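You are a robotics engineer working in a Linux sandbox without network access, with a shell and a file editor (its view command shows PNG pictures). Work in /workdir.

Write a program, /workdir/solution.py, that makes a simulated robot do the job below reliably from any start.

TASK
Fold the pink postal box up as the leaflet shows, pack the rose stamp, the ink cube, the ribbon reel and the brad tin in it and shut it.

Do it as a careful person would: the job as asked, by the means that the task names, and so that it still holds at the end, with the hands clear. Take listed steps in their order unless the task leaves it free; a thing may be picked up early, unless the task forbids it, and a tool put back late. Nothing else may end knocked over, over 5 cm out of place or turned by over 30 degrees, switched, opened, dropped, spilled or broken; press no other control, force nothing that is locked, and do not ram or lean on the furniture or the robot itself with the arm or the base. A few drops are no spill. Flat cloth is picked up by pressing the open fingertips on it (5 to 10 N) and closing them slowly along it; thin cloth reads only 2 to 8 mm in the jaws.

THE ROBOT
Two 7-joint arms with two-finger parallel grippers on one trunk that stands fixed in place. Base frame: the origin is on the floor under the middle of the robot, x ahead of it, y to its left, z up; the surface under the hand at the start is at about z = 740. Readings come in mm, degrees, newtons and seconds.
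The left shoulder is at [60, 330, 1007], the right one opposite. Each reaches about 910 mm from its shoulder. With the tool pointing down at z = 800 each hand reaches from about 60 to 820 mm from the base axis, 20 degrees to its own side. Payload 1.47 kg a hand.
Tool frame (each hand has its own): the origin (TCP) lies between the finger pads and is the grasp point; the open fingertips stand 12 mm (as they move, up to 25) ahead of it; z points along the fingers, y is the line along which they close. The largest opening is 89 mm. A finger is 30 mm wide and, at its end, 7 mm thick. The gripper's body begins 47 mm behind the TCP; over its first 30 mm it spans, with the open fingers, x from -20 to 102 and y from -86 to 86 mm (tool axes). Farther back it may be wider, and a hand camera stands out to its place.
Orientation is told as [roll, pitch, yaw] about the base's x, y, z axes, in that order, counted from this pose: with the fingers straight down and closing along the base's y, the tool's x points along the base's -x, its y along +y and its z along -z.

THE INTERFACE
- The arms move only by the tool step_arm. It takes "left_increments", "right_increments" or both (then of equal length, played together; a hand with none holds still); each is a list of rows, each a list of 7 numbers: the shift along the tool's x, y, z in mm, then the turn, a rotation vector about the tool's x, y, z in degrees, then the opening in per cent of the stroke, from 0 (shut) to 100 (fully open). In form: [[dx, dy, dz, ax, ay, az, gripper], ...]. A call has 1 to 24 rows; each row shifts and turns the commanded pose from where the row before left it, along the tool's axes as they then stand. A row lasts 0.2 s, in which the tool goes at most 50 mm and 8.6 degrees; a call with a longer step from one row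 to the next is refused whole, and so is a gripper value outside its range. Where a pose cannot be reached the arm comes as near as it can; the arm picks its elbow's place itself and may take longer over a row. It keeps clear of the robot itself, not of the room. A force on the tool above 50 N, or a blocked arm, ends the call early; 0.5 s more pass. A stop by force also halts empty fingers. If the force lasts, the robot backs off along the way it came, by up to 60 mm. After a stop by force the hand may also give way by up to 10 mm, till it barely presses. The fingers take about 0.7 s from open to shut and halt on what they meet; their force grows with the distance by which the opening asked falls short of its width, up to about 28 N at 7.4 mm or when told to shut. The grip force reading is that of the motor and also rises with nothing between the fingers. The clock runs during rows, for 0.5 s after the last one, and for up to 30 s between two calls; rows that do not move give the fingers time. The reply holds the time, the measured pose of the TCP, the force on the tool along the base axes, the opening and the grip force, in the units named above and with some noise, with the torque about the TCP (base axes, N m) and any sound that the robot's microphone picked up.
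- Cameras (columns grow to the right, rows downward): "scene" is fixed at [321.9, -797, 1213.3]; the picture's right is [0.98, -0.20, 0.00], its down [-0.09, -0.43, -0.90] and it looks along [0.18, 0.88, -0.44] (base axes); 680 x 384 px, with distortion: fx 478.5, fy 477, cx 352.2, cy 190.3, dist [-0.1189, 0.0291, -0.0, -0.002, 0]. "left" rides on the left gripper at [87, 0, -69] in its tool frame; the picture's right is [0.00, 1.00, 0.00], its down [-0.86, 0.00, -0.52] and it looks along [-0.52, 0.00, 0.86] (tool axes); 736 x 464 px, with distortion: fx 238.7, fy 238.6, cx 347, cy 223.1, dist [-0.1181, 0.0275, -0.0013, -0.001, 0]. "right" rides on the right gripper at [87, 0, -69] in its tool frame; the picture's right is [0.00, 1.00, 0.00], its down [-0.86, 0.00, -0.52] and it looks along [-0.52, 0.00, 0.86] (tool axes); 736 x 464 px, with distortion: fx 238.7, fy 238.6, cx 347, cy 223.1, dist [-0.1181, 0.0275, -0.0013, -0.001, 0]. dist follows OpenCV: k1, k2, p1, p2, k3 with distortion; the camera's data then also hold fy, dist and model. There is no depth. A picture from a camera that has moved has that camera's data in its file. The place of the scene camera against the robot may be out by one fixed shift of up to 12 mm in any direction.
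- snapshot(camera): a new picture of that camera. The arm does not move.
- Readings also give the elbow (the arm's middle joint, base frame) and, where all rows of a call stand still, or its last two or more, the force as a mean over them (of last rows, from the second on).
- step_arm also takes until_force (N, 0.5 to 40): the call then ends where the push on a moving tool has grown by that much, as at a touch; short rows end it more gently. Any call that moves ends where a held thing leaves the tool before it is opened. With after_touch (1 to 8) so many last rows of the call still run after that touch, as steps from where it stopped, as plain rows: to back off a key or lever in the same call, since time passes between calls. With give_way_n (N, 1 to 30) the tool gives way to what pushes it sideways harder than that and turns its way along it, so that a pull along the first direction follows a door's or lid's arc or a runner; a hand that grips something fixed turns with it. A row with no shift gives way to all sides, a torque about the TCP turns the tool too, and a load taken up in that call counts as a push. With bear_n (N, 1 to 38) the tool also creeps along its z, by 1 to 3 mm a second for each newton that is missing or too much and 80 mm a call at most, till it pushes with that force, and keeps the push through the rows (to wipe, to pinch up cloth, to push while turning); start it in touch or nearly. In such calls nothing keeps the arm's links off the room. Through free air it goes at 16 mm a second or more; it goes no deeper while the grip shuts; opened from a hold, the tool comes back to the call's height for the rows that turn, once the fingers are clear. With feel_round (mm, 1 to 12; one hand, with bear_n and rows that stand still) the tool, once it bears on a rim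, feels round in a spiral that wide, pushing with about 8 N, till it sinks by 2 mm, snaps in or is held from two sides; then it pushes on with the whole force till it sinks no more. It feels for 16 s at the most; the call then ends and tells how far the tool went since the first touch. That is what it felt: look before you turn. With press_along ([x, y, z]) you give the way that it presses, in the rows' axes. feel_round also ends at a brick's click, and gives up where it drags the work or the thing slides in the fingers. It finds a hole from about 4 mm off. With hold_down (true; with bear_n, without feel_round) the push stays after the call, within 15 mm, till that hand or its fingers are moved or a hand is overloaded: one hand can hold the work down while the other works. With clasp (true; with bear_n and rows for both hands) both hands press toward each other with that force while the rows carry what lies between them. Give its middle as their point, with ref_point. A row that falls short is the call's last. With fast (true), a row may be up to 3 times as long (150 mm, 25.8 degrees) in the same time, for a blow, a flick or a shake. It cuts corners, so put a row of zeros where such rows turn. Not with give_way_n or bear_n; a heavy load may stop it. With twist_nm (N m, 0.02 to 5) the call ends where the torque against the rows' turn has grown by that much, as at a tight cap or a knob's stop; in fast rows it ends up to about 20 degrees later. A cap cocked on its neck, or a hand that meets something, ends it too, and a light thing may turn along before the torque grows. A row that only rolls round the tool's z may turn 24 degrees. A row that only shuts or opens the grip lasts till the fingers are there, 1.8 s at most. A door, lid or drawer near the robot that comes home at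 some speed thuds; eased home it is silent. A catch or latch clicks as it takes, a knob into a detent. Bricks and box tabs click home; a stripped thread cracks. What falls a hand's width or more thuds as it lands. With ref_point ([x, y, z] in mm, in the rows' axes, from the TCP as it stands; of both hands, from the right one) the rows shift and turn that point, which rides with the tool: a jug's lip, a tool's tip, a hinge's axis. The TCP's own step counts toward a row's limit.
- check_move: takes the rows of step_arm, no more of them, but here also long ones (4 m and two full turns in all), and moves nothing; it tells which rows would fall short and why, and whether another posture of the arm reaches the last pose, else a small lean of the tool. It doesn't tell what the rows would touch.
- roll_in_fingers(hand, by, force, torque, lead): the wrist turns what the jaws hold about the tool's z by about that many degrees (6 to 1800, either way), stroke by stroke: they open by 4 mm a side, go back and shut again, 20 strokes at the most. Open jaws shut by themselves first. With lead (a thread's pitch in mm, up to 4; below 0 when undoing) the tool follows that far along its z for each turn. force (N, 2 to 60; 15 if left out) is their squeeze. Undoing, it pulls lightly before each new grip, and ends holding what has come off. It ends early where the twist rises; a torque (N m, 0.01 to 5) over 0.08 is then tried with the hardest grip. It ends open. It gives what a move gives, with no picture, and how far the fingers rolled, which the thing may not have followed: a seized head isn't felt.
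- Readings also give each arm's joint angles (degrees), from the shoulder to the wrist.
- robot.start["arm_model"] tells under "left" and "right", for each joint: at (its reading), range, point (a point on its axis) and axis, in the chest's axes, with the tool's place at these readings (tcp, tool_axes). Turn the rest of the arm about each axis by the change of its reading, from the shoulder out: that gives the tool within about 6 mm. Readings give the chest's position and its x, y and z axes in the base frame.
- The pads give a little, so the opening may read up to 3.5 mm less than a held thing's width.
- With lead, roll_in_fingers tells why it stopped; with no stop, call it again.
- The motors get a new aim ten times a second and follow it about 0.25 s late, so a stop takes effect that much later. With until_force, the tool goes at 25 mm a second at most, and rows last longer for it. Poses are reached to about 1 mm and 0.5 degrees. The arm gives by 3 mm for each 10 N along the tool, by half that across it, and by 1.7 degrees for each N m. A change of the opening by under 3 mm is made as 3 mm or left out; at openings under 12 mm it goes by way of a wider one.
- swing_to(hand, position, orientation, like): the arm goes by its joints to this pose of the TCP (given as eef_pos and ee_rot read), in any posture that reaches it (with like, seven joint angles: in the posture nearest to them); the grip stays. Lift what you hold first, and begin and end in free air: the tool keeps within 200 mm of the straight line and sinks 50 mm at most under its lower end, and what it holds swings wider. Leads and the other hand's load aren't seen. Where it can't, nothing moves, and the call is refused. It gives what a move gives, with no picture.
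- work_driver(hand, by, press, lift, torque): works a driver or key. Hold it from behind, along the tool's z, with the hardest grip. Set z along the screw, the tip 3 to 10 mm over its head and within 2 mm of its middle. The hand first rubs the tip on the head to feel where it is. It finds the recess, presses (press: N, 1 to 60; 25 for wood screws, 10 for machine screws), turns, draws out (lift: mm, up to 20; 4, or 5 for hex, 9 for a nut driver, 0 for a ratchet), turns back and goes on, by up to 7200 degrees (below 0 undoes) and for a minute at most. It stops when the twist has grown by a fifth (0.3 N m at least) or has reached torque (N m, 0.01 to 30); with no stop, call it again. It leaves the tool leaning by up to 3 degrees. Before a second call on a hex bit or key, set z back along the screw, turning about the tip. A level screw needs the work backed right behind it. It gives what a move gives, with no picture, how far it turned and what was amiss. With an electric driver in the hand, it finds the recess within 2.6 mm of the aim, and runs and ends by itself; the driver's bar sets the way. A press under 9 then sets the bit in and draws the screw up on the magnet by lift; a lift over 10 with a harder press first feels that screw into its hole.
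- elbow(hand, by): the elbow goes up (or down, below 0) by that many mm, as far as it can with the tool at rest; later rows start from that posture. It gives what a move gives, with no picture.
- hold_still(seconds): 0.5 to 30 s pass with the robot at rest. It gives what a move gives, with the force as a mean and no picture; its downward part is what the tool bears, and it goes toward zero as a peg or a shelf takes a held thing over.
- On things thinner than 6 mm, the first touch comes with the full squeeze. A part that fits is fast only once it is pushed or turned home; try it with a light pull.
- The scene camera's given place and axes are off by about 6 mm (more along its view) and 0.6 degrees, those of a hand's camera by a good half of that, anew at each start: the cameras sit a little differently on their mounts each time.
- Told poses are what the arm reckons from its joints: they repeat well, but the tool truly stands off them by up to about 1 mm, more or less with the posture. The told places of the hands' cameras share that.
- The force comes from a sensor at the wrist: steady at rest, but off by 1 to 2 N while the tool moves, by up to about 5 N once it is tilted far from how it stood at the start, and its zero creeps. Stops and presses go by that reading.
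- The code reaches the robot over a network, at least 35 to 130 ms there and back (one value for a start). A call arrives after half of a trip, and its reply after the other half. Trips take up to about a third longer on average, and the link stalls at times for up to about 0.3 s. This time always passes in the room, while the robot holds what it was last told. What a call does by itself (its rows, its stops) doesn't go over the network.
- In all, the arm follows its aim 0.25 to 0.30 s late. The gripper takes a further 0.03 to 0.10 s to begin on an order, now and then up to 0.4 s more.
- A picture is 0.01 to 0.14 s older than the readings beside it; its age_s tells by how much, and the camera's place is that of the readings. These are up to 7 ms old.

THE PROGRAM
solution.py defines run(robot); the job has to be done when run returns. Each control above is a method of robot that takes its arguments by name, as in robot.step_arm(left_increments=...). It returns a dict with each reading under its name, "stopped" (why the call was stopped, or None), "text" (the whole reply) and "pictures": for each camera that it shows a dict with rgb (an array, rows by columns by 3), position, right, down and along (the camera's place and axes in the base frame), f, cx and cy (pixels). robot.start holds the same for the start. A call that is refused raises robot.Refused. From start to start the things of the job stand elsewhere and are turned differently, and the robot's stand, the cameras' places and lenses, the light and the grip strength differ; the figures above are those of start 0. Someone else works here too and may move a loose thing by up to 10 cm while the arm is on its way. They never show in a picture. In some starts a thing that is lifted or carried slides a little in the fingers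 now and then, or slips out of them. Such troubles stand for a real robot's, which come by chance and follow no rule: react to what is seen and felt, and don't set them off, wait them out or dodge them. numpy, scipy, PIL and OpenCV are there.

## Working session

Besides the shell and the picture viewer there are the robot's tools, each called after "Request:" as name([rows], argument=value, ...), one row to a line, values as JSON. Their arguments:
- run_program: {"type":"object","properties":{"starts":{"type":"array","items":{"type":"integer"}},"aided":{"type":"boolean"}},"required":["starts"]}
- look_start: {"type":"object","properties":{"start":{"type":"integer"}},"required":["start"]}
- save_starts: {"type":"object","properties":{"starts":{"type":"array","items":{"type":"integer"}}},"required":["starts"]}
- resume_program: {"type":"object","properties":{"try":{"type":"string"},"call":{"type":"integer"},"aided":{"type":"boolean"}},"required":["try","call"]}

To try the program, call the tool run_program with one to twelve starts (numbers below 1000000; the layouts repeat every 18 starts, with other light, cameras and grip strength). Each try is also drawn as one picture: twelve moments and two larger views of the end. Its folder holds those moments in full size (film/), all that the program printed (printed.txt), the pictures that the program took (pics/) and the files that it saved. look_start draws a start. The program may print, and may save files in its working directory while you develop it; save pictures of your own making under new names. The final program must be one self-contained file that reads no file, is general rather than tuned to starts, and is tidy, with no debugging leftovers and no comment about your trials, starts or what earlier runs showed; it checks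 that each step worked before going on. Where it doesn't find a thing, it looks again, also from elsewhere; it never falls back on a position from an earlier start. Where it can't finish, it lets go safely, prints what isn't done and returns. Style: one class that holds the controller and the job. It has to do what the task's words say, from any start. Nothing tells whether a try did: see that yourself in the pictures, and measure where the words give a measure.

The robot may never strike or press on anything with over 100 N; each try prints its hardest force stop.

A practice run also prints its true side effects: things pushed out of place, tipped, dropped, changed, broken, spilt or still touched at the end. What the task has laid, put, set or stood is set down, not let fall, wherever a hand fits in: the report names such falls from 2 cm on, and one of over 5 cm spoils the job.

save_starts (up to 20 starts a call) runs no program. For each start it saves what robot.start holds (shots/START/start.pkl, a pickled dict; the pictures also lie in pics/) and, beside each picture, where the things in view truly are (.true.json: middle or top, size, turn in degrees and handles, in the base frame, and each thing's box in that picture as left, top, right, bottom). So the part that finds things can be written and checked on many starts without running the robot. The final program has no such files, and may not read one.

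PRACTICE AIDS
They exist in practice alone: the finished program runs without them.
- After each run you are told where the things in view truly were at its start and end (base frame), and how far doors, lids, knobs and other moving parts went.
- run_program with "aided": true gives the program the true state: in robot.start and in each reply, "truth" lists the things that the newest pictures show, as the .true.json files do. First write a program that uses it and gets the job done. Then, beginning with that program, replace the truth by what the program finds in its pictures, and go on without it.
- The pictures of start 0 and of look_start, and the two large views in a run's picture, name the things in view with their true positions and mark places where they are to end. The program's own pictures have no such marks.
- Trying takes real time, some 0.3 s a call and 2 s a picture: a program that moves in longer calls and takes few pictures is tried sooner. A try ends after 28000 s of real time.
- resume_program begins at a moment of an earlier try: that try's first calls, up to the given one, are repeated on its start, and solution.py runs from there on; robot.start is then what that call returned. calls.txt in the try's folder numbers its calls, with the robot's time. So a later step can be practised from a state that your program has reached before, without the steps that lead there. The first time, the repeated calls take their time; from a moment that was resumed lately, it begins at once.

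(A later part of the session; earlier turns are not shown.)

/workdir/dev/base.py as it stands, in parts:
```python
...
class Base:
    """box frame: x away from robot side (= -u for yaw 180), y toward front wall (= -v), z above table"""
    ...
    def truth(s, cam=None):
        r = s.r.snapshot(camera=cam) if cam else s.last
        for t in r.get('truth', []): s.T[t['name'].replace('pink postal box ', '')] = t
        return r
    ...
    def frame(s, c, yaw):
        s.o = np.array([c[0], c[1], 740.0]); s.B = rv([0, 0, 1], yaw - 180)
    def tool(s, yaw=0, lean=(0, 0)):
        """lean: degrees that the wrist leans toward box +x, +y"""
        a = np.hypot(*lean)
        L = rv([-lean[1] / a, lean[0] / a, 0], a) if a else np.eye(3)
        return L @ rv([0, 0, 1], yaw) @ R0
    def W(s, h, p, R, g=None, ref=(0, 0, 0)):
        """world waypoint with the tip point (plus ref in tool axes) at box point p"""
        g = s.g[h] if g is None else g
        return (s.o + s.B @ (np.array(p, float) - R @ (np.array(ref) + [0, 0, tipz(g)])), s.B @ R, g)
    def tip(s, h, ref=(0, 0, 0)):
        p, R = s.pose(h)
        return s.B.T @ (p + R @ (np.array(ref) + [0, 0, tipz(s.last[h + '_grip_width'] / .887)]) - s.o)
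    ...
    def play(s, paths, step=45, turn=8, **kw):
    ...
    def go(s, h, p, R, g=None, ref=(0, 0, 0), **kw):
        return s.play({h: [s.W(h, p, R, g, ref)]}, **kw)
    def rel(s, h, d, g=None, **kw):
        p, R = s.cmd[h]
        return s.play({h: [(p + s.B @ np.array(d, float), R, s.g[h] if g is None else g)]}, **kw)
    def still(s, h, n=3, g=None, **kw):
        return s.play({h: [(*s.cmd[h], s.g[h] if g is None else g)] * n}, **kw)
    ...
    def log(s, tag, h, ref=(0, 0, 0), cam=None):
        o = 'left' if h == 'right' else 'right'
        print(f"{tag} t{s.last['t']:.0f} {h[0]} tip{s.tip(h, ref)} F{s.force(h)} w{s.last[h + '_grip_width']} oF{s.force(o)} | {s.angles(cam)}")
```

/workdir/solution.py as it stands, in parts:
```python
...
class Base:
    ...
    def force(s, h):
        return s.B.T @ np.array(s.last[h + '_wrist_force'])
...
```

```bash
cd /workdir; cat dev/base.py > solution.py; cat >> solution.py <<'EOF'
def run(robot):
    b = Base(robot); b.truth()
    b.frame([439,-4],196.3)
    L,R='left','right'
    Rh=b.tool(0,(0,-40))
    b.play({R:[b.W(R,[0,-45,60],Rh,0),b.W(R,[0,-45,14],Rh,0)],L:[b.W(L,[-140,20,90],b.tool(0),0)]})
    b.rel(R,[0,0,-20],step=3,until_force=3)
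    b.still(R,6,bear_n=30,hold_down=True,press_along=[float(v) for v in b.cmd[R][1].T@b.B@[-0.3,-0.1,-1]]); b.log('bear',R)
    V=[('side0',0,0,0,(-15,0,0)),('side+3',0,3,0,(-15,0,0)),('corner',30,0,0,(-15,-7,0)),('back0',90,0,0,(0,-7,0)),('back-6',90,-6,0,(0,-7,0)),('back+6',90,6,0,(0,-7,0)),
       ('pad-4',90,-4,60,(0,26.6,0)),('pad-10',90,-10,60,(0,26.6,0)),('pad-2',90,-2,60,(0,26.6,0))]
    for name,yaw,lean,g,ref in V:
        t=b.T['pink postal box']; b.frame(t['centre'],t['yaw']+.3)
        Rt=b.tool(yaw,(lean,0))
        b.play({L:[b.W(L,[-140,20,25],Rt,g,ref),b.W(L,[-138,20,6],Rt,g,ref)]})
        b.rel(L,[0,0,-12],step=2.5,until_force=2); z=b.tip(L,ref)[2]
        b.rel(L,[12,0,0],step=1.5,until_force=2); b.log(name+' edge z0=%.1f'%z,L,ref)
        p,Rw=b.cmd[L]
        b.play({L:[(p+b.B@d,Rw,g) for d in [(5,0,0),(5.2,0,2),(5.5,0,5.5),(6,0,9)]]}); b.log('    lift',L,ref)
        b.rel(L,[-12,0,4]); b.rel(L,[0,0,15])
        if b.T['right side']['now']>1.5:
            b.play({L:[b.W(L,[-125,20,25],Rt,g,ref),b.W(L,[-125,20,3],Rt,g,ref),b.W(L,[-125,20,25],Rt,g,ref)]},step=11)
EOF
```

```text
(no output)
```

Request:
run_program(starts=[0], aided=true)

```text
start 0: the program ran to its end; ended at 85 s after 64 calls; force stops 0; side effects: kit box is still touched; picture: runs/011_start0/film.png
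truly, at the start (base frame, mm): pink postal box middle [439.0, -4.0, 741.0], turned -164.0 degrees; rose stamp middle [595.0, 272.0, 750.0], turned 115.0 degrees; pink postal box inside top [440.0, -6.0, 743.0], turned -164.0 degrees; ink cube middle [636.0, 68.0, 750.0], turned -111.0 degrees; ribbon reel middle [673.0, -29.0, 750.0], turned 141.0 degrees; brad tin middle [655.0, -295.0, 750.0], turned -135.0 degrees; pink postal box back wall middle [469.0, -107.0, 741.0], turned to -0.0 degrees (shut 90.0, open 0.0); pink postal box right back ear middle [366.0, -137.0, 741.0], turned to 0.0 degrees (shut 90.0, open 0.0); pink postal box lid middle [498.0, -205.0, 741.0], turned to 0.0 degrees (shut 90.0, open 0.0); pink postal box right lid wing middle [406.0, -235.0, 741.0], turned to 0.0 degrees (shut 90.0, open 0.0); pink postal box inner wall middle [393.0, 154.0, 741.0], turned to -0.0 degrees (shut 90.0, open 0.0); pink postal box left back ear middle [572.0, -77.0, 741.0], turned to 0.0 degrees (shut 90.0, open 0.0); pink postal box right side middle [336.0, -34.0, 741.0], turned to -0.0 degrees (shut 90.0, open 0.0); pink postal box wall top middle [401.0, 126.0, 741.0], turned to -0.0 degrees (shut 90.0, open 0.0); pink postal box left front ear middle [511.0, 129.0, 741.0], turned to -0.0 degrees (shut 90.0, open 0.0); pink postal box left lid wing middle [592.0, -181.0, 741.0], turned to 0.0 degrees (shut 90.0, open 0.0)
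truly, at the end (base frame, mm): pink postal box middle [440.0, -4.0, 741.0], turned -164.0 degrees; rose stamp middle [595.0, 272.0, 750.0], turned 115.0 degrees; pink postal box inside top [441.0, -5.0, 743.0], turned -164.0 degrees; ink cube middle [636.0, 68.0, 750.0], turned -111.0 degrees; ribbon reel middle [673.0, -29.0, 750.0], turned 141.0 degrees; brad tin middle [655.0, -295.0, 750.0], turned -135.0 degrees; pink postal box right side middle [337.0, -33.0, 742.0], turned to 0.3 degrees (shut 90.0, open 0.0); pink postal box back wall middle [470.0, -107.0, 742.0], turned to 0.2 degrees (shut 90.0, open 0.0); pink postal box right front ear middle [308.0, 71.0, 742.0], turned to -0.0 degrees (shut 90.0, open 0.0); pink postal box right back ear middle [367.0, -135.0, 742.0], turned to 0.2 degrees (shut 90.0, open 0.0); pink postal box left back ear middle [572.0, -77.0, 742.0], turned to 0.2 degrees (shut 90.0, open 0.0); pink postal box left side middle [543.0, 26.0, 742.0], turned to 0.1 degrees (shut 90.0, open 0.0); pink postal box front wall middle [411.0, 100.0, 742.0], turned to 0.0 degrees (shut 90.0, open 0.0); pink postal box lid middle [498.0, -205.0, 742.0], turned to -0.3 degrees (shut 90.0, open 0.0); pink postal box wall top middle [403.0, 127.0, 742.0], turned to -0.0 degrees (shut 90.0, open 0.0); pink postal box right lid wing middle [405.0, -234.0, 742.0], turned to -0.0 degrees (shut 90.0, open 0.0)
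truly, parts that move: pink postal box back wall turns from 90 (shut) to 0 (open) degrees: -0 at the start, -0 to 0.3 on the way, 0.2 at the end; pink postal box right back ear turns from 90 (shut) to 0 (open) degrees: 0 at the start, 0 to 0.2 on the way, 0.2 at the end; pink postal box lid turns from 90 (shut) to 0 (open) degrees: 0 at the start, -0.3 to 0 on the way, -0.3 at the end; pink postal box right lid wing turns from 90 (shut) to 0 (open) degrees: 0 at the start, 0 to 0 on the way, -0 at the end; pink postal box inner wall turns from 90 (shut) to 0 (open) degrees: -0 at the start, -0 to -0 on the way, -0 at the end; pink postal box left back ear turns from 90 (shut) to 0 (open) degrees: 0 at the start, 0 to 0.2 on the way, 0.2 at the end; pink postal box right side turns from 90 (shut) to 0 (open) degrees: -0 at the start, -0 to 9.4 on the way, 0.3 at the end; pink postal box wall top turns from 90 (shut) to 0 (open) degrees: -0 at the start, -0 to -0 on the way, -0 at the end
bear t6 r tip[ -0.3 -44.9   5. ] F[-2.5 -0.8 33.5] w0.0 oF[ 0.3 -0.2  0.2] |  box [439.0, -4.0, 741.0] -164.0 t0
side0 edge z0=-0.3 t10 l tip[-132.2   20.5    0.3] F[-0.   0.2  0.2] w0.0 oF[-2.3 -0.8 33.4] |  box [439.0, -4.0, 741.0] -164.0 t0
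    lift t12 l tip[-131.2   20.6    7.5] F[-7.3 -0.1 -1.4] w0.0 oF[-1.6 -0.8 33.2] | rs=9 box [439.0, -4.0, 741.0] -164.0 t0
side+3 edge z0=-0.2 t19 l tip[-133.1   19.7   -0.1] F[-0.1  0.1  0. ] w0.0 oF[-1.4 -0.7 32.7] |  box [440.0, -4.0, 741.0] -164.0 t0
    lift t20 l tip[-131.    20.2    7. ] F[-5.3 -0.7 -1.4] w0.0 oF[-1.  -0.2 32.7] | rs=8 box [440.0, -4.0, 741.0] -164.0 t0
corner edge z0=-0.2 t29 l tip[-133.1   19.8   -0.3] F[ 0.4  0.2 -0.1] w0.0 oF[-0.1 -0.6 30.7] | rs=1 box [440.0, -4.0, 741.0] -164.0 t0
    lift t30 l tip[-130.2   20.5    6.6] F[-5.6 -0.7 -2.1] w0.0 oF[ 0.3 -0.1 30.5] | rs=9 box [440.0, -4.0, 741.0] -164.0 t0
back0 edge z0=-0.2 t39 l tip[-132.5   19.8    0. ] F[-0.   0.3  0.4] w0.0 oF[ 0.  -0.6 30.6] |  box [440.0, -4.0, 741.0] -164.0 t0
    lift t40 l tip[-130.3   20.1    7.4] F[-4.8 -0.1 -1.4] w0.0 oF[ 0.4 -0.7 30.3] | rs=8 box [440.0, -4.0, 741.0] -164.0 t0
back-6 edge z0=0.9 t48 l tip[-135.8   20.4    1.1] F[-0.1 -0.1  0.4] w0.0 oF[ 0.6 -0.6 30.6] |  box [440.0, -4.0, 741.0] -164.0 t0
    lift t49 l tip[-129.6   20.3    9.9] F[-0.4  0.2  0.1] w0.0 oF[ 0.3 -0.2 30.7] |  box [440.0, -4.0, 741.0] -164.0 t0
back+6 edge z0=-0.7 t55 l tip[-131.9   20.3   -0. ] F[-0.5  0.   0.3] w0.0 oF[ 0.1 -0.5 30.9] |  box [440.0, -4.0, 741.0] -164.0 t0
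    lift t56 l tip[-130.5   20.4    6.7] F[-7.   0.3 -1.5] w0.0 oF[ 0.7 -0.2 30.5] | rs=8 box [440.0, -4.0, 741.0] -164.0 t0
pad-4 edge z0=0.5 t64 l tip[-131.6   19.9    0.4] F[-0.4  0.3  0.4] w53.3 oF[ 0.4 -0.3 30.6] |  box [440.0, -4.0, 741.0] -164.0 t0
    lift t66 l tip[-130.1   20.1    8.6] F[-6.3 -0.3 -2. ] w53.9 oF[ 0.5 -0.  30.4] | rs=9 box [440.0, -4.0, 741.0] -164.0 t0
pad-10 edge z0=1.0 t73 l tip[-133.8   19.7    1. ] F[-0.   0.3  0.5] w53.3 oF[ 0.9 -0.1 30.5] |  box [440.0, -4.0, 741.0] -164.0 t0
    lift t74 l tip[-127.5   20.     9.9] F[-0.3  0.3  0.4] w53.3 oF[ 0.5 -0.  30.6] |  box [440.0, -4.0, 741.0] -164.0 t0
pad-2 edge z0=0.9 t80 l tip[-132.7   20.     1. ] F[0.  0.  0.1] w53.3 oF[ 0.8 -0.1 30.5] |  box [440.0, -4.0, 741.0] -164.0 t0
    lift t82 l tip[-130.4   20.2    8.6] F[-4.8 -0.4 -1.8] w53.9 oF[ 0.6 -0.2 30.4] | rs=9 box [440.0, -4.0, 741.0] -164.0 t0
```

```bash
cd /workdir
cat dev/base.py > solution.py; cat >> solution.py <<'EOF'
def run(robot):
    b = Base(robot); b.truth()
    b.frame([439,-4],196.3)
    L,R='left','right'
    Rh=b.tool(0,(0,-40))
    Rt=b.tool(0,(1,0)); ref=(-15,0,0); g=0; y=20
    b.play({R:[b.W(R,[0,-45,60],Rh,0),b.W(R,[0,-45,14],Rh,0)],L:[b.W(L,[-138,y,90],Rt,0,ref),b.W(L,[-138,y,6],Rt,0,ref)]})
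    b.rel(R,[0,0,-20],step=3,until_force=3)
    b.still(R,6,bear_n=30,hold_down=True,press_along=[float(v) for v in b.cmd[R][1].T@b.B@[-0.3,-0.1,-1]]); b.log('bear',R)
    b.rel(L,[0,0,-12],step=2.5,until_force=2)
    b.rel(L,[12,0,0],step=1.5,until_force=2); b.log('edge',L,ref)
    p,Rw=b.cmd[L]
    def arc(a): a=np.radians(a); return np.array([51-45.5*np.cos(a),0,(51-5.5*np.sin(a))*np.sin(a)])
    b.play({L:[(p+b.B@arc(a),Rw,g) for a in [0,2,6,11,17,24,32,40]]}); b.log('    lift',L,ref)
    b.rel(L,[-25,0,0]); b.log('free',L,ref)
    b.play({L:[b.W(L,q,Rt,0,ref) for q in [[-138,y,5],[-127,y,6],[-118,y,18],[-105,y,28],[-90,y,35]]]},step=10); b.log('push',L,ref)
    for x,z in [(-82,35),(-72,35),(-63,35),(-54,32),(-45,27),(-38,20)]:
        b.go(L,[x,y,z],Rt,ref=ref,step=10); b.still(L,2); b.log('push',L,ref)
        b.go(L,[x-30,y,z],Rt,ref=ref,step=15); b.log('  free',L,ref)
    b.last=robot.hold_still(seconds=8); b.log('later',L,ref,cam='scene')
EOF
```

```text
(no output)
```

Request:
run_program(starts=[0], aided=true)

```text
start 0: the program ran to its end; ended at 44 s after 28 calls; force stops 0; side effects: kit box is still touched; picture: runs/012_start0/film.png
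truly, at the start (base frame, mm): pink postal box middle [439.0, -4.0, 741.0], turned -164.0 degrees; rose stamp middle [595.0, 272.0, 750.0], turned 115.0 degrees; pink postal box inside top [440.0, -6.0, 743.0], turned -164.0 degrees; ink cube middle [636.0, 68.0, 750.0], turned -111.0 degrees; ribbon reel middle [673.0, -29.0, 750.0], turned 141.0 degrees; brad tin middle [655.0, -295.0, 750.0], turned -135.0 degrees; pink postal box back wall middle [469.0, -107.0, 741.0], turned to -0.0 degrees (shut 90.0, open 0.0); pink postal box right back ear middle [366.0, -137.0, 741.0], turned to 0.0 degrees (shut 90.0, open 0.0); pink postal box lid middle [498.0, -205.0, 741.0], turned to 0.0 degrees (shut 90.0, open 0.0); pink postal box right lid wing middle [406.0, -235.0, 741.0], turned to 0.0 degrees (shut 90.0, open 0.0); pink postal box inner wall middle [393.0, 154.0, 741.0], turned to -0.0 degrees (shut 90.0, open 0.0); pink postal box left back ear middle [572.0, -77.0, 741.0], turned to 0.0 degrees (shut 90.0, open 0.0); pink postal box right side middle [336.0, -34.0, 741.0], turned to -0.0 degrees (shut 90.0, open 0.0); pink postal box wall top middle [401.0, 126.0, 741.0], turned to -0.0 degrees (shut 90.0, open 0.0); pink postal box left front ear middle [511.0, 129.0, 741.0], turned to -0.0 degrees (shut 90.0, open 0.0); pink postal box left lid wing middle [592.0, -181.0, 741.0], turned to 0.0 degrees (shut 90.0, open 0.0)
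truly, at the end (base frame, mm): pink postal box middle [439.0, -4.0, 741.0], turned -164.0 degrees; rose stamp middle [595.0, 272.0, 750.0], turned 115.0 degrees; pink postal box inside top [440.0, -6.0, 743.0], turned -164.0 degrees; ink cube middle [636.0, 68.0, 750.0], turned -111.0 degrees; ribbon reel middle [673.0, -29.0, 750.0], turned 141.0 degrees; brad tin middle [655.0, -295.0, 750.0], turned -135.0 degrees; pink postal box back wall middle [469.0, -107.0, 741.0], turned to 0.2 degrees (shut 90.0, open 0.0); pink postal box right side middle [336.0, -34.0, 742.0], turned to 0.9 degrees (shut 90.0, open 0.0); pink postal box right front ear middle [306.0, 69.0, 742.0], turned to -0.0 degrees (shut 90.0, open 0.0); pink postal box right back ear middle [367.0, -137.0, 742.0], turned to 0.1 degrees (shut 90.0, open 0.0); pink postal box left back ear middle [572.0, -77.0, 742.0], turned to 0.1 degrees (shut 90.0, open 0.0); pink postal box left side middle [542.0, 26.0, 742.0], turned to 0.1 degrees (shut 90.0, open 0.0); pink postal box front wall middle [409.0, 99.0, 742.0], turned to 0.0 degrees (shut 90.0, open 0.0); pink postal box wall top middle [401.0, 127.0, 742.0], turned to -0.0 degrees (shut 90.0, open 0.0); pink postal box lid middle [498.0, -205.0, 742.0], turned to -0.2 degrees (shut 90.0, open 0.0); pink postal box inner wall middle [393.0, 154.0, 742.0], turned to -0.0 degrees (shut 90.0, open 0.0)
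truly, parts that move: pink postal box back wall turns from 90 (shut) to 0 (open) degrees: -0 at the start, -0 to 0.2 on the way, 0.2 at the end; pink postal box right back ear turns from 90 (shut) to 0 (open) degrees: 0 at the start, 0 to 0.1 on the way, 0.1 at the end; pink postal box lid turns from 90 (shut) to 0 (open) degrees: 0 at the start, -0.2 to 0 on the way, -0.2 at the end; pink postal box right lid wing turns from 90 (shut) to 0 (open) degrees: 0 at the start, 0 to 0 on the way, -0 at the end; pink postal box inner wall turns from 90 (shut) to 0 (open) degrees: -0 at the start, -0 to -0 on the way, -0 at the end; pink postal box left back ear turns from 90 (shut) to 0 (open) degrees: 0 at the start, 0 to 0.1 on the way, 0.1 at the end; pink postal box right side turns from 90 (shut) to 0 (open) degrees: -0 at the start, -0 to 0.9 on the way, 0.9 at the end; pink postal box wall top turns from 90 (shut) to 0 (open) degrees: -0 at the start, -0 to -0 on the way, -0 at the end
bear t6 r tip[ -0.  -44.6   4.9] F[-0.9 -0.5 31.6] w0.0 oF[ 0.3 -0.3  0. ] |  box [439.0, -4.0, 741.0] -164.0 t0
edge t9 l tip[-135.3   20.2   -0.2] F[ 0.1  0.1 -0.1] w0.0 oF[-1.5 -0.5 31.6] |  box [439.0, -4.0, 741.0] -164.0 t0
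    lift t12 l tip[-119.7   20.2   30.2] F[-0.3  0.1  0.4] w0.0 oF[-1.2 -0.4 31.7] | rs=1 box [439.0, -4.0, 741.0] -164.0 t0
free t12 l tip[-144.3   20.4   30.4] F[-0.2  0.3 -0.3] w0.0 oF[-1.1 -0.4 31.6] | rs=1 box [439.0, -4.0, 741.0] -164.0 t0
push t15 l tip[-90.1  20.8  35.2] F[-0.2 -0.1  0.2] w0.0 oF[-1.3 -0.2 31.3] | rs=1 box [439.0, -4.0, 741.0] -164.0 t0
push t17 l tip[-82.1  19.9  34.6] F[-0.3 -0.1  0. ] w0.0 oF[-1.3 -0.  31.4] | rs=1 box [439.0, -4.0, 741.0] -164.0 t0
  free t18 l tip[-111.8   20.5   34.5] F[-0.2  0.1  0.5] w0.0 oF[-1.1 -0.4 31.6] | rs=1 box [439.0, -4.0, 741.0] -164.0 t0
push t20 l tip[-72.2  20.   35.3] F[ 0.1 -0.   0. ] w0.0 oF[-0.9 -0.4 31.7] | rs=1 box [439.0, -4.0, 741.0] -164.0 t0
  free t21 l tip[-102.6   20.1   34.6] F[-0.2  0.2  0.1] w0.0 oF[-0.7 -0.2 31.5] | rs=1 box [439.0, -4.0, 741.0] -164.0 t0
push t24 l tip[-63.2  20.3  35.2] F[-0.2  0.2  0.4] w0.0 oF[-0.9 -0.  31.4] | rs=1 box [439.0, -4.0, 741.0] -164.0 t0
  free t25 l tip[-93.9  20.2  34.8] F[0.1 0.1 0.3] w0.0 oF[-0.9 -0.2 31.7] | rs=1 box [439.0, -4.0, 741.0] -164.0 t0
push t27 l tip[-54.3  19.9  31.5] F[ 0.  -0.2  0.4] w0.0 oF[-0.9 -0.1 31.1] | rs=1 box [439.0, -4.0, 741.0] -164.0 t0
  free t28 l tip[-84.3  20.   32.2] F[ 0.3 -0.1 -0.1] w0.0 oF[-0.6 -0.  31.3] | rs=1 box [439.0, -4.0, 741.0] -164.0 t0
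push t31 l tip[-45.4  20.4  27. ] F[-0.2 -0.   0.1] w0.0 oF[-1.  -0.1 31.4] | rs=1 box [439.0, -4.0, 741.0] -164.0 t0
  free t32 l tip[-75.4  20.3  27.2] F[0.2 0.2 0.3] w0.0 oF[-0.8 -0.3 31.2] | rs=1 box [439.0, -4.0, 741.0] -164.0 t0
push t35 l tip[-38.5  19.9  18.9] F[ 0.1 -0.1  0.1] w0.0 oF[-0.9 -0.3 31.4] | rs=1 box [439.0, -4.0, 741.0] -164.0 t0
  free t36 l tip[-68.1  20.3  19.4] F[-0.3  0.4  0.1] w0.0 oF[-0.3 -0.1 31.4] | rs=1 box [439.0, -4.0, 741.0] -164.0 t0
later t44 l tip[-68.2  20.2  19.6] F[-0.3  0.3  0.3] w0.0 oF[-0.8 -0.2 31.4] | rs=1 box [439.0, -4.0, 741.0] -164.0 t0
```

```bash
cd /workdir; sed -i 's/step=1.5,until_force=2/step=1.5,until_force=5/' solution.py; sed -i "s/^    b.rel(L,\[-25,0,0\]); b.log('free',L,ref)/&\n    if b.T['right side']['now']<8: return/" solution.py
```

```text
(no output)
```

Request:
run_program(starts=[0], aided=true)

```text
start 0: the program ran to its end; ended at 13 s after 7 calls; force stops 0; side effects: kit box is still touched; picture: runs/013_start0/film.png
truly, at the start (base frame, mm): pink postal box middle [439.0, -4.0, 741.0], turned -164.0 degrees; rose stamp middle [595.0, 272.0, 750.0], turned 115.0 degrees; pink postal box inside top [440.0, -6.0, 743.0], turned -164.0 degrees; ink cube middle [636.0, 68.0, 750.0], turned -111.0 degrees; ribbon reel middle [673.0, -29.0, 750.0], turned 141.0 degrees; brad tin middle [655.0, -295.0, 750.0], turned -135.0 degrees; pink postal box back wall middle [469.0, -107.0, 741.0], turned to -0.0 degrees (shut 90.0, open 0.0); pink postal box right back ear middle [366.0, -137.0, 741.0], turned to 0.0 degrees (shut 90.0, open 0.0); pink postal box lid middle [498.0, -205.0, 741.0], turned to 0.0 degrees (shut 90.0, open 0.0); pink postal box right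 lid wing middle [406.0, -235.0, 741.0], turned to 0.0 degrees (shut 90.0, open 0.0); pink postal box inner wall middle [393.0, 154.0, 741.0], turned to -0.0 degrees (shut 90.0, open 0.0); pink postal box left back ear middle [572.0, -77.0, 741.0], turned to 0.0 degrees (shut 90.0, open 0.0); pink postal box right side middle [336.0, -34.0, 741.0], turned to -0.0 degrees (shut 90.0, open 0.0); pink postal box wall top middle [401.0, 126.0, 741.0], turned to -0.0 degrees (shut 90.0, open 0.0); pink postal box left front ear middle [511.0, 129.0, 741.0], turned to -0.0 degrees (shut 90.0, open 0.0); pink postal box left lid wing middle [592.0, -181.0, 741.0], turned to 0.0 degrees (shut 90.0, open 0.0)
truly, at the end (base frame, mm): pink postal box middle [439.0, -4.0, 741.0], turned -164.0 degrees; rose stamp middle [595.0, 272.0, 750.0], turned 115.0 degrees; pink postal box inside top [440.0, -6.0, 743.0], turned -164.0 degrees; ink cube middle [636.0, 68.0, 750.0], turned -111.0 degrees; ribbon reel middle [673.0, -29.0, 750.0], turned 141.0 degrees; brad tin middle [655.0, -295.0, 750.0], turned -135.0 degrees; pink postal box back wall middle [469.0, -107.0, 741.0], turned to 0.2 degrees (shut 90.0, open 0.0); pink postal box right side middle [336.0, -34.0, 742.0], turned to 0.4 degrees (shut 90.0, open 0.0); pink postal box right front ear middle [306.0, 69.0, 742.0], turned to -0.0 degrees (shut 90.0, open 0.0); pink postal box right back ear middle [366.0, -137.0, 742.0], turned to 0.1 degrees (shut 90.0, open 0.0); pink postal box left back ear middle [572.0, -77.0, 742.0], turned to 0.1 degrees (shut 90.0, open 0.0); pink postal box left side middle [542.0, 26.0, 742.0], turned to 0.1 degrees (shut 90.0, open 0.0); pink postal box lid middle [498.0, -205.0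, 742.0], turned to -0.1 degrees (shut 90.0, open 0.0); pink postal box front wall middle [409.0, 99.0, 742.0], turned to 0.0 degrees (shut 90.0, open 0.0); pink postal box right lid wing middle [406.0, -235.0, 742.0], turned to -0.0 degrees (shut 90.0, open 0.0); pink postal box left lid wing middle [592.0, -181.0, 742.0], turned to -0.0 degrees (shut 90.0, open 0.0)
truly, parts that move: pink postal box back wall turns from 90 (shut) to 0 (open) degrees: -0 at the start, -0 to 0.2 on the way, 0.2 at the end; pink postal box right back ear turns from 90 (shut) to 0 (open) degrees: 0 at the start, 0 to 0.1 on the way, 0.1 at the end; pink postal box lid turns from 90 (shut) to 0 (open) degrees: 0 at the start, -0.1 to 0 on the way, -0.1 at the end; pink postal box right lid wing turns from 90 (shut) to 0 (open) degrees: 0 at the start, 0 to 0 on the way, -0 at the end; pink postal box inner wall turns from 90 (shut) to 0 (open) degrees: -0 at the start, -0 to -0 on the way, -0 at the end; pink postal box left back ear turns from 90 (shut) to 0 (open) degrees: 0 at the start, 0 to 0.1 on the way, 0.1 at the end; pink postal box right side turns from 90 (shut) to 0 (open) degrees: -0 at the start, -0 to 0.4 on the way, 0.4 at the end; pink postal box wall top turns from 90 (shut) to 0 (open) degrees: -0 at the start, -0 to -0 on the way, -0 at the end
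bear t6 r tip[  0.3 -45.    5. ] F[ 0.3 -0.3 31.2] w0.0 oF[ 0.  -0.3  0. ] |  box [439.0, -4.0, 741.0] -164.0 t0
edge t9 l tip[-133.6   19.8   -0.1] F[ 0.1  0.2 -0.1] w0.0 oF[ 0.2 -0.4 31.5] |  box [439.0, -4.0, 741.0] -164.0 t0
    lift t12 l tip[-117.8   19.7   30.3] F[-0.5 -0.3  0.2] w0.0 oF[ 0.4 -0.3 31. ] |  box [439.0, -4.0, 741.0] -164.0 t0
free t12 l tip[-142.5   20.7   30.4] F[-0.2  0.3 -0.1] w0.0 oF[ 0.3 -0.4 31.1] |  box [439.0, -4.0, 741.0] -164.0 t0
```

```bash
cd /workdir; python3 - <<'EOF'
s=open('solution.py').read()
a=s.index("    b.rel(L,[12,0,0]"); z=s.index("    if b.T['right side']['now']<8")
s=s[:a]+"""    p,Rw=b.cmd[L]
    for k in range(3):
        b.rel(L,[-126-(b.B.T@(b.cmd[L][0]-b.o))[0]-15,0,0],step=6); b.log('edge',L,ref)
        f=-b.force(L)[0]
        if abs(f-9.5)>1: b.rel(L,[(9.5-f)/1.6,0,0]); b.log('edge',L,ref)
        p,Rw=b.cmd[L]
        def arc(a): a=np.radians(a); return np.array([45*(1-np.cos(a)),0,49*np.sin(a)])
        b.play({L:[(p+b.B@arc(a),Rw,g) for a in [3,8,14,20,26]]}); b.log('    lift',L,ref)
        f=-b.force(L)[0]
        b.rel(L,[-18,0,0]); b.log('free',L,ref)
        if f>3: break
        b.go(L,[-138,y,5],Rt,0,ref); b.rel(L,[0,0,-12],step=2.5,until_force=2)
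"""+s[z:].replace("<8: return","<4: return").replace("[[-138,y,5],[-127,y,6],[-118,y,18]","[[-138,y,2],[-127,y,3],[-124,y,12],[-117,y,22]")
open('solution.py','w').write(s)
EOF
```

```text
(no output)
```

Request:
run_program(starts=[0], aided=true)

```text
start 0: the program ran to its end; ended at 27 s after 21 calls; force stops 0; side effects: kit box is still touched; picture: runs/014_start0/film.png
truly, at the start (base frame, mm): pink postal box middle [439.0, -4.0, 741.0], turned -164.0 degrees; rose stamp middle [595.0, 272.0, 750.0], turned 115.0 degrees; pink postal box inside top [440.0, -6.0, 743.0], turned -164.0 degrees; ink cube middle [636.0, 68.0, 750.0], turned -111.0 degrees; ribbon reel middle [673.0, -29.0, 750.0], turned 141.0 degrees; brad tin middle [655.0, -295.0, 750.0], turned -135.0 degrees; pink postal box back wall middle [469.0, -107.0, 741.0], turned to -0.0 degrees (shut 90.0, open 0.0); pink postal box right back ear middle [366.0, -137.0, 741.0], turned to 0.0 degrees (shut 90.0, open 0.0); pink postal box lid middle [498.0, -205.0, 741.0], turned to 0.0 degrees (shut 90.0, open 0.0); pink postal box right lid wing middle [406.0, -235.0, 741.0], turned to 0.0 degrees (shut 90.0, open 0.0); pink postal box inner wall middle [393.0, 154.0, 741.0], turned to -0.0 degrees (shut 90.0, open 0.0); pink postal box left back ear middle [572.0, -77.0, 741.0], turned to 0.0 degrees (shut 90.0, open 0.0); pink postal box right side middle [336.0, -34.0, 741.0], turned to -0.0 degrees (shut 90.0, open 0.0); pink postal box wall top middle [401.0, 126.0, 741.0], turned to -0.0 degrees (shut 90.0, open 0.0); pink postal box left front ear middle [511.0, 129.0, 741.0], turned to -0.0 degrees (shut 90.0, open 0.0); pink postal box left lid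 wing middle [592.0, -181.0, 741.0], turned to 0.0 degrees (shut 90.0, open 0.0)
truly, at the end (base frame, mm): pink postal box middle [441.0, -3.0, 741.0], turned -165.0 degrees; rose stamp middle [595.0, 272.0, 750.0], turned 115.0 degrees; pink postal box inside top [442.0, -5.0, 743.0], turned -165.0 degrees; ink cube middle [636.0, 68.0, 750.0], turned -111.0 degrees; ribbon reel middle [673.0, -29.0, 750.0], turned 141.0 degrees; brad tin middle [655.0, -295.0, 750.0], turned -135.0 degrees; pink postal box back wall middle [470.0, -107.0, 742.0], turned to 0.3 degrees (shut 90.0, open 0.0); pink postal box right side middle [338.0, -32.0, 741.0], turned to 0.1 degrees (shut 90.0, open 0.0); pink postal box right front ear middle [310.0, 72.0, 742.0], turned to -0.0 degrees (shut 90.0, open 0.0); pink postal box right back ear middle [367.0, -135.0, 742.0], turned to 0.1 degrees (shut 90.0, open 0.0); pink postal box left back ear middle [573.0, -78.0, 742.0], turned to 0.2 degrees (shut 90.0, open 0.0); pink postal box left side middle [545.0, 25.0, 742.0], turned to 0.1 degrees (shut 90.0, open 0.0); pink postal box lid middle [497.0, -205.0, 742.0], turned to -0.3 degrees (shut 90.0, open 0.0); pink postal box front wall middle [413.0, 100.0, 742.0], turned to 0.2 degrees (shut 90.0, open 0.0); pink postal box right lid wing middle [405.0, -234.0, 742.0], turned to -0.0 degrees (shut 90.0, open 0.0); pink postal box left lid wing middle [591.0, -183.0, 742.0], turned to -0.0 degrees (shut 90.0, open 0.0)
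truly, parts that move: pink postal box back wall turns from 90 (shut) to 0 (open) degrees: -0 at the start, -0 to 0.3 on the way, 0.3 at the end; pink postal box right back ear turns from 90 (shut) to 0 (open) degrees: 0 at the start, 0 to 0.1 on the way, 0.1 at the end; pink postal box lid turns from 90 (shut) to 0 (open) degrees: 0 at the start, -0.3 to 0 on the way, -0.3 at the end; pink postal box right lid wing turns from 90 (shut) to 0 (open) degrees: 0 at the start, 0 to 0 on the way, -0 at the end; pink postal box inner wall turns from 90 (shut) to 0 (open) degrees: -0 at the start, -0 to -0 on the way, -0 at the end; pink postal box left back ear turns from 90 (shut) to 0 (open) degrees: 0 at the start, 0 to 0.2 on the way, 0.2 at the end; pink postal box right side turns from 90 (shut) to 0 (open) degrees: -0 at the start, -0 to 0.1 on the way, 0.1 at the end; pink postal box wall top turns from 90 (shut) to 0 (open) degrees: -0 at the start, -0 to -0 on the way, -0 at the end
bear t6 r tip[ -0.  -44.6   4.9] F[-0.9 -0.5 31.6] w0.0 oF[ 0.3 -0.3  0. ] |  box [439.0, -4.0, 741.0] -164.0 t0
edge t9 l tip[-132.2   20.2    0. ] F[-8.9  0.2  1.1] w0.0 oF[-0.5 -0.1 31. ] |  box [439.0, -4.0, 741.0] -164.0 t0
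    lift t11 l tip[-121.8   19.9   21.4] F[-0.3  0.1 -0.1] w0.0 oF[ 0.2  0.2 31. ] |  box [440.0, -4.0, 741.0] -164.0 t0
free t12 l tip[-139.9   20.1   21.4] F[-0.2  0.3  0.1] w0.0 oF[ 0.3  0.4 31. ] |  box [440.0, -4.0, 741.0] -164.0 t0
edge t15 l tip[-131.    20.6   -0.1] F[-8.3  0.4  1.9] w0.0 oF[ 0.5  0.4 30.7] |  box [440.0, -4.0, 741.0] -164.0 t0
edge t16 l tip[-130.9   20.7   -0.1] F[-8.9  1.3  2.3] w0.0 oF[ 0.7  0.3 30.6] |  box [440.0, -4.0, 741.0] -164.0 t0
    lift t17 l tip[-120.6   20.7   21.1] F[-0.1  0.1  0.1] w0.0 oF[ 1.3  0.8 30.9] |  box [441.0, -4.0, 741.0] -164.0 t0
free t18 l tip[-138.6   21.    21. ] F[-0.2  0.4  0.4] w0.0 oF[ 1.1  0.7 30.8] |  box [441.0, -4.0, 741.0] -164.0 t0
edge t21 l tip[-130.2   19.    -0. ] F[-7.1  0.4  0.7] w0.0 oF[ 1.3  0.7 30.5] |  box [441.0, -4.0, 741.0] -164.0 t0
edge t22 l tip[-130.1   19.    -0.1] F[-9.5  1.5  3.2] w0.0 oF[ 1.4  0.5 30.1] |  box [441.0, -4.0, 741.0] -164.0 t0
    lift t24 l tip[-120.    19.5   21.3] F[-0.1  0.1  0.2] w0.0 oF[ 2.1  1.2 30.3] |  box [441.0, -3.0, 741.0] -165.0 t0
free t24 l tip[-137.7   20.1   21.5] F[-0.   0.3  0.6] w0.0 oF[ 1.9  0.9 30.5] |  box [441.0, -3.0, 741.0] -165.0 t0
```

```bash
cd /workdir; python3 - <<'EOF'
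s=open('solution.py').read()
s=s.replace("""        b.play({L:[(p+b.B@arc(a),Rw,g) for a in [3,8,14,20,26]]}); b.log('    lift',L,ref)
""","""        for a in [3,6,9,12,15,18,22,26,30]:
            b.play({L:[(p+b.B@arc(a),Rw,g)]}); b.log('    lift%d %s'%(a,b.last['left_ee_rot']),L,ref)
            if b.force(L)[0]>-2: break
""").replace("for k in range(3):","for k in range(2):").replace("-126-(","-126-2*k-(").replace("9.5","(9.5-3*k)")
open('solution.py','w').write(s)
EOF
```

```text
(no output)
```

Request:
run_program(starts=[0], aided=true)

```text
start 0: the program ran to its end; ended at 26 s after 24 calls; force stops 0; side effects: kit box is still touched; picture: runs/015_start0/film.png
truly, at the start (base frame, mm): pink postal box middle [439.0, -4.0, 741.0], turned -164.0 degrees; rose stamp middle [595.0, 272.0, 750.0], turned 115.0 degrees; pink postal box inside top [440.0, -6.0, 743.0], turned -164.0 degrees; ink cube middle [636.0, 68.0, 750.0], turned -111.0 degrees; ribbon reel middle [673.0, -29.0, 750.0], turned 141.0 degrees; brad tin middle [655.0, -295.0, 750.0], turned -135.0 degrees; pink postal box back wall middle [469.0, -107.0, 741.0], turned to -0.0 degrees (shut 90.0, open 0.0); pink postal box right back ear middle [366.0, -137.0, 741.0], turned to 0.0 degrees (shut 90.0, open 0.0); pink postal box lid middle [498.0, -205.0, 741.0], turned to 0.0 degrees (shut 90.0, open 0.0); pink postal box right lid wing middle [406.0, -235.0, 741.0], turned to 0.0 degrees (shut 90.0, open 0.0); pink postal box inner wall middle [393.0, 154.0, 741.0], turned to -0.0 degrees (shut 90.0, open 0.0); pink postal box left back ear middle [572.0, -77.0, 741.0], turned to 0.0 degrees (shut 90.0, open 0.0); pink postal box right side middle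 [336.0, -34.0, 741.0], turned to -0.0 degrees (shut 90.0, open 0.0); pink postal box wall top middle [401.0, 126.0, 741.0], turned to -0.0 degrees (shut 90.0, open 0.0); pink postal box left front ear middle [511.0, 129.0, 741.0], turned to -0.0 degrees (shut 90.0, open 0.0); pink postal box left lid wing middle [592.0, -181.0, 741.0], turned to 0.0 degrees (shut 90.0, open 0.0)
truly, at the end (base frame, mm): pink postal box middle [441.0, -4.0, 741.0], turned -164.0 degrees; rose stamp middle [595.0, 272.0, 750.0], turned 115.0 degrees; pink postal box inside top [441.0, -5.0, 743.0], turned -164.0 degrees; ink cube middle [636.0, 68.0, 750.0], turned -111.0 degrees; ribbon reel middle [673.0, -29.0, 750.0], turned 141.0 degrees; brad tin middle [655.0, -295.0, 750.0], turned -135.0 degrees; pink postal box back wall middle [470.0, -107.0, 741.0], turned to 0.2 degrees (shut 90.0, open 0.0); pink postal box right side middle [337.0, -33.0, 742.0], turned to 0.3 degrees (shut 90.0, open 0.0); pink postal box right front ear middle [308.0, 71.0, 742.0], turned to -0.0 degrees (shut 90.0, open 0.0); pink postal box right back ear middle [367.0, -136.0, 742.0], turned to 0.1 degrees (shut 90.0, open 0.0); pink postal box left back ear middle [573.0, -77.0, 742.0], turned to 0.1 degrees (shut 90.0, open 0.0); pink postal box left side middle [544.0, 26.0, 742.0], turned to 0.1 degrees (shut 90.0, open 0.0); pink postal box lid middle [498.0, -205.0, 742.0], turned to -0.2 degrees (shut 90.0, open 0.0); pink postal box front wall middle [411.0, 100.0, 742.0], turned to 0.0 degrees (shut 90.0, open 0.0); pink postal box right lid wing middle [406.0, -235.0, 742.0], turned to 0.0 degrees (shut 90.0, open 0.0); pink postal box left lid wing middle [592.0, -182.0, 742.0], turned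 to -0.0 degrees (shut 90.0, open 0.0)
truly, parts that move: pink postal box back wall turns from 90 (shut) to 0 (open) degrees: -0 at the start, -0 to 0.2 on the way, 0.2 at the end; pink postal box right back ear turns from 90 (shut) to 0 (open) degrees: 0 at the start, 0 to 0.1 on the way, 0.1 at the end; pink postal box lid turns from 90 (shut) to 0 (open) degrees: 0 at the start, -0.2 to 0 on the way, -0.2 at the end; pink postal box right lid wing turns from 90 (shut) to 0 (open) degrees: 0 at the start, 0 to 0 on the way, 0 at the end; pink postal box inner wall turns from 90 (shut) to 0 (open) degrees: -0 at the start, -0 to -0 on the way, -0 at the end; pink postal box left back ear turns from 90 (shut) to 0 (open) degrees: 0 at the start, 0 to 0.1 on the way, 0.1 at the end; pink postal box right side turns from 90 (shut) to 0 (open) degrees: -0 at the start, -0 to 11.6 on the way, 0.3 at the end; pink postal box wall top turns from 90 (shut) to 0 (open) degrees: -0 at the start, -0 to -0 on the way, -0 at the end
bear t6 r tip[ -0.  -44.6   4.9] F[-0.9 -0.5 31.6] w0.0 oF[ 0.3 -0.3  0. ] |  box [439.0, -4.0, 741.0] -164.0 t0
edge t9 l tip[-132.2   20.2    0. ] F[-8.9  0.3  1.1] w0.0 oF[-0.9 -0.1 31.2] |  box [439.0, -4.0, 741.0] -164.0 t0
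    lift3 [0.1, 1.5, 15.9] t10 l tip[-131.7   20.2    1.2] F[-8.1  0.8 -0.2] w0.0 oF[-0.3 -0.1 30.9] | rs=1 box [439.0, -4.0, 741.0] -164.0 t0
    lift6 [0.2, 1.5, 15.9] t11 l tip[-131.5   20.4    3.1] F[-7.9  1.  -0.9] w0.0 oF[-0.   0.3 31.3] | rs=4 box [440.0, -4.0, 741.0] -164.0 t0
    lift9 [0.1, 1.5, 15.9] t12 l tip[-130.8   20.7    6.4] F[-7.8  0.7 -1.2] w0.0 oF[ 0.2 -0.1 30.9] | rs=7 box [440.0, -4.0, 741.0] -164.0 t0
    lift12 [0.1, 1.5, 15.9] t12 l tip[-130.2   20.9    8.4] F[-7.4  1.  -1.4] w0.0 oF[-0.1  0.4 30.8] | rs=9 box [440.0, -4.0, 741.0] -164.0 t0
    lift15 [0.1, 1.5, 15.9] t13 l tip[-129.8   21.    10.7] F[-7.2  0.1 -1.8] w0.0 oF[ 0.5  0.6 30.8] | rs=12 box [440.0, -4.0, 741.0] -164.0 t0
    lift18 [0.0, 1.0, 16.2] t14 l tip[-124.5   20.4   14.7] F[0.3 0.  0.3] w0.0 oF[ 0.7  0.7 30.9] |  box [440.0, -4.0, 741.0] -164.0 t0
free t15 l tip[-142.1   20.    15.6] F[-0.3 -0.2  0.2] w0.0 oF[ 0.4  0.3 31.1] |  box [440.0, -4.0, 741.0] -164.0 t0
edge t18 l tip[-131.    20.4   -0. ] F[-4.8  0.9  1.3] w0.0 oF[ 0.5  0.4 30.6] |  box [440.0, -4.0, 741.0] -164.0 t0
edge t19 l tip[-130.9   20.5    0.1] F[-6.1  0.2  0.5] w0.0 oF[ 1.   0.2 30.7] |  box [440.0, -4.0, 741.0] -164.0 t0
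    lift3 [0.0, 1.4, 15.9] t19 l tip[-130.7   20.7    1.3] F[-7.   0.1 -0.4] w0.0 oF[ 0.4  0.4 30.6] | rs=2 box [440.0, -4.0, 741.0] -164.0 t0
    lift6 [0.1, 1.4, 15.9] t20 l tip[-130.8   20.7    3.7] F[-6.4  0.2 -0.4] w0.0 oF[ 1.1  0.4 30.5] | rs=4 box [440.0, -4.0, 741.0] -164.0 t0
    lift9 [0.0, 1.4, 15.9] t21 l tip[-130.4   20.8    5.8] F[-6.2 -0.2 -1.4] w0.0 oF[ 0.9  0.6 30.6] | rs=7 box [440.0, -4.0, 741.0] -164.0 t0
    lift12 [0.0, 1.4, 15.9] t22 l tip[-129.7   20.8    8.8] F[-6.6 -0.2 -1.9] w0.0 oF[ 0.8  1.  30.6] | rs=10 box [441.0, -4.0, 741.0] -164.0 t0
    lift15 [-0.1, 1.1, 16.3] t23 l tip[-124.6   20.8   12.1] F[0.2 0.3 0.6] w0.0 oF[ 1.1  0.5 30.2] |  box [441.0, -4.0, 741.0] -164.0 t0
free t24 l tip[-143.8   20.9   12.8] F[-0.2  0.1  0.3] w0.0 oF[ 1.3  0.9 30.9] |  box [441.0, -4.0, 741.0] -164.0 t0
```

```bash
cd /workdir; head -14 runs/015_start0/printed.txt | cut -c1-150
```

```text
bear t6 r tip[ -0.  -44.6   4.9] F[-0.9 -0.5 31.6] w0.0 oF[ 0.3 -0.3  0. ] |  box [439.0, -4.0, 741.0] -164.0 t0
edge t9 l tip[-132.2   20.2    0. ] F[-8.9  0.3  1.1] w0.0 oF[-0.9 -0.1 31.2] |  box [439.0, -4.0, 741.0] -164.0 t0
    lift3 [0.1, 1.5, 15.9] t10 l tip[-131.7   20.2    1.2] F[-8.1  0.8 -0.2] w0.0 oF[-0.3 -0.1 30.9] | rs=1 box [439.0, -4.0, 741.0] -164.0 t0
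    lift6 [0.2, 1.5, 15.9] t11 l tip[-131.5   20.4    3.1] F[-7.9  1.  -0.9] w0.0 oF[-0.   0.3 31.3] | rs=4 box [440.0, -4.0, 741.0] -164.0 t0
    lift9 [0.1, 1.5, 15.9] t12 l tip[-130.8   20.7    6.4] F[-7.8  0.7 -1.2] w0.0 oF[ 0.2 -0.1 30.9] | rs=7 box [440.0, -4.0, 741.0] -164.0 t0
    lift12 [0.1, 1.5, 15.9] t12 l tip[-130.2   20.9    8.4] F[-7.4  1.  -1.4] w0.0 oF[-0.1  0.4 30.8] | rs=9 box [440.0, -4.0, 741.0] -164.0 t0
    lift15 [0.1, 1.5, 15.9] t13 l tip[-129.8   21.    10.7] F[-7.2  0.1 -1.8] w0.0 oF[ 0.5  0.6 30.8] | rs=12 box [440.0, -4.0, 741.0] -164.0 t0
    lift18 [0.0, 1.0, 16.2] t14 l tip[-124.5   20.4   14.7] F[0.3 0.  0.3] w0.0 oF[ 0.7  0.7 30.9] |  box [440.0, -4.0, 741.0] -164.0 t0
free t15 l tip[-142.1   20.    15.6] F[-0.3 -0.2  0.2] w0.0 oF[ 0.4  0.3 31.1] |  box [440.0, -4.0, 741.0] -164.0 t0
edge t18 l tip[-131.    20.4   -0. ] F[-4.8  0.9  1.3] w0.0 oF[ 0.5  0.4 30.6] |  box [440.0, -4.0, 741.0] -164.0 t0
edge t19 l tip[-130.9   20.5    0.1] F[-6.1  0.2  0.5] w0.0 oF[ 1.   0.2 30.7] |  box [440.0, -4.0, 741.0] -164.0 t0
    lift3 [0.0, 1.4, 15.9] t19 l tip[-130.7   20.7    1.3] F[-7.   0.1 -0.4] w0.0 oF[ 0.4  0.4 30.6] | rs=2 box [440.0, -4.0, 741.0] -164.0 t0
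    lift6 [0.1, 1.4, 15.9] t20 l tip[-130.8   20.7    3.7] F[-6.4  0.2 -0.4] w0.0 oF[ 1.1  0.4 30.5] | rs=4 box [440.0, -4.0, 741.0] -164.0 t0
    lift9 [0.0, 1.4, 15.9] t21 l tip[-130.4   20.8    5.8] F[-6.2 -0.2 -1.4] w0.0 oF[ 0.9  0.6 30.6] | rs=7 box [440.0, -4.0, 741.0] -164.0 t0
```

```bash
cd /workdir; python3 - <<'EOF'
s=open('solution.py').read()
a=s.index("    for k in range(2):"); z=s.index("        b.rel(L,[-18,0,0])")
s=s[:a]+"""    for k in range(3):
        b.rel(L,[-126-(b.B.T@(b.cmd[L][0]-b.o))[0]-15,0,0],step=6); b.log('edge',L,ref)
        f=-b.force(L)[0]
        if abs(f-9)>1: b.rel(L,[(9-f)/1.6,0,0]); b.log('edge',L,ref)
        p,Rw=b.cmd[L]
        def arc(a): 
            r=45-(3.5+1.5*k)*min(1,a/10); a=np.radians(a); return np.array([45-r*np.cos(a),0,(r+3)*np.sin(a)])
        b.play({L:[(p+b.B@arc(a),Rw,g) for a in [3,8,14,20,26,32]]}); b.log('    lift',L,ref)
        f=-b.force(L)[0]
"""+s[z:]
open('solution.py','w').write(s)
EOF
```

```text
(no output)
```

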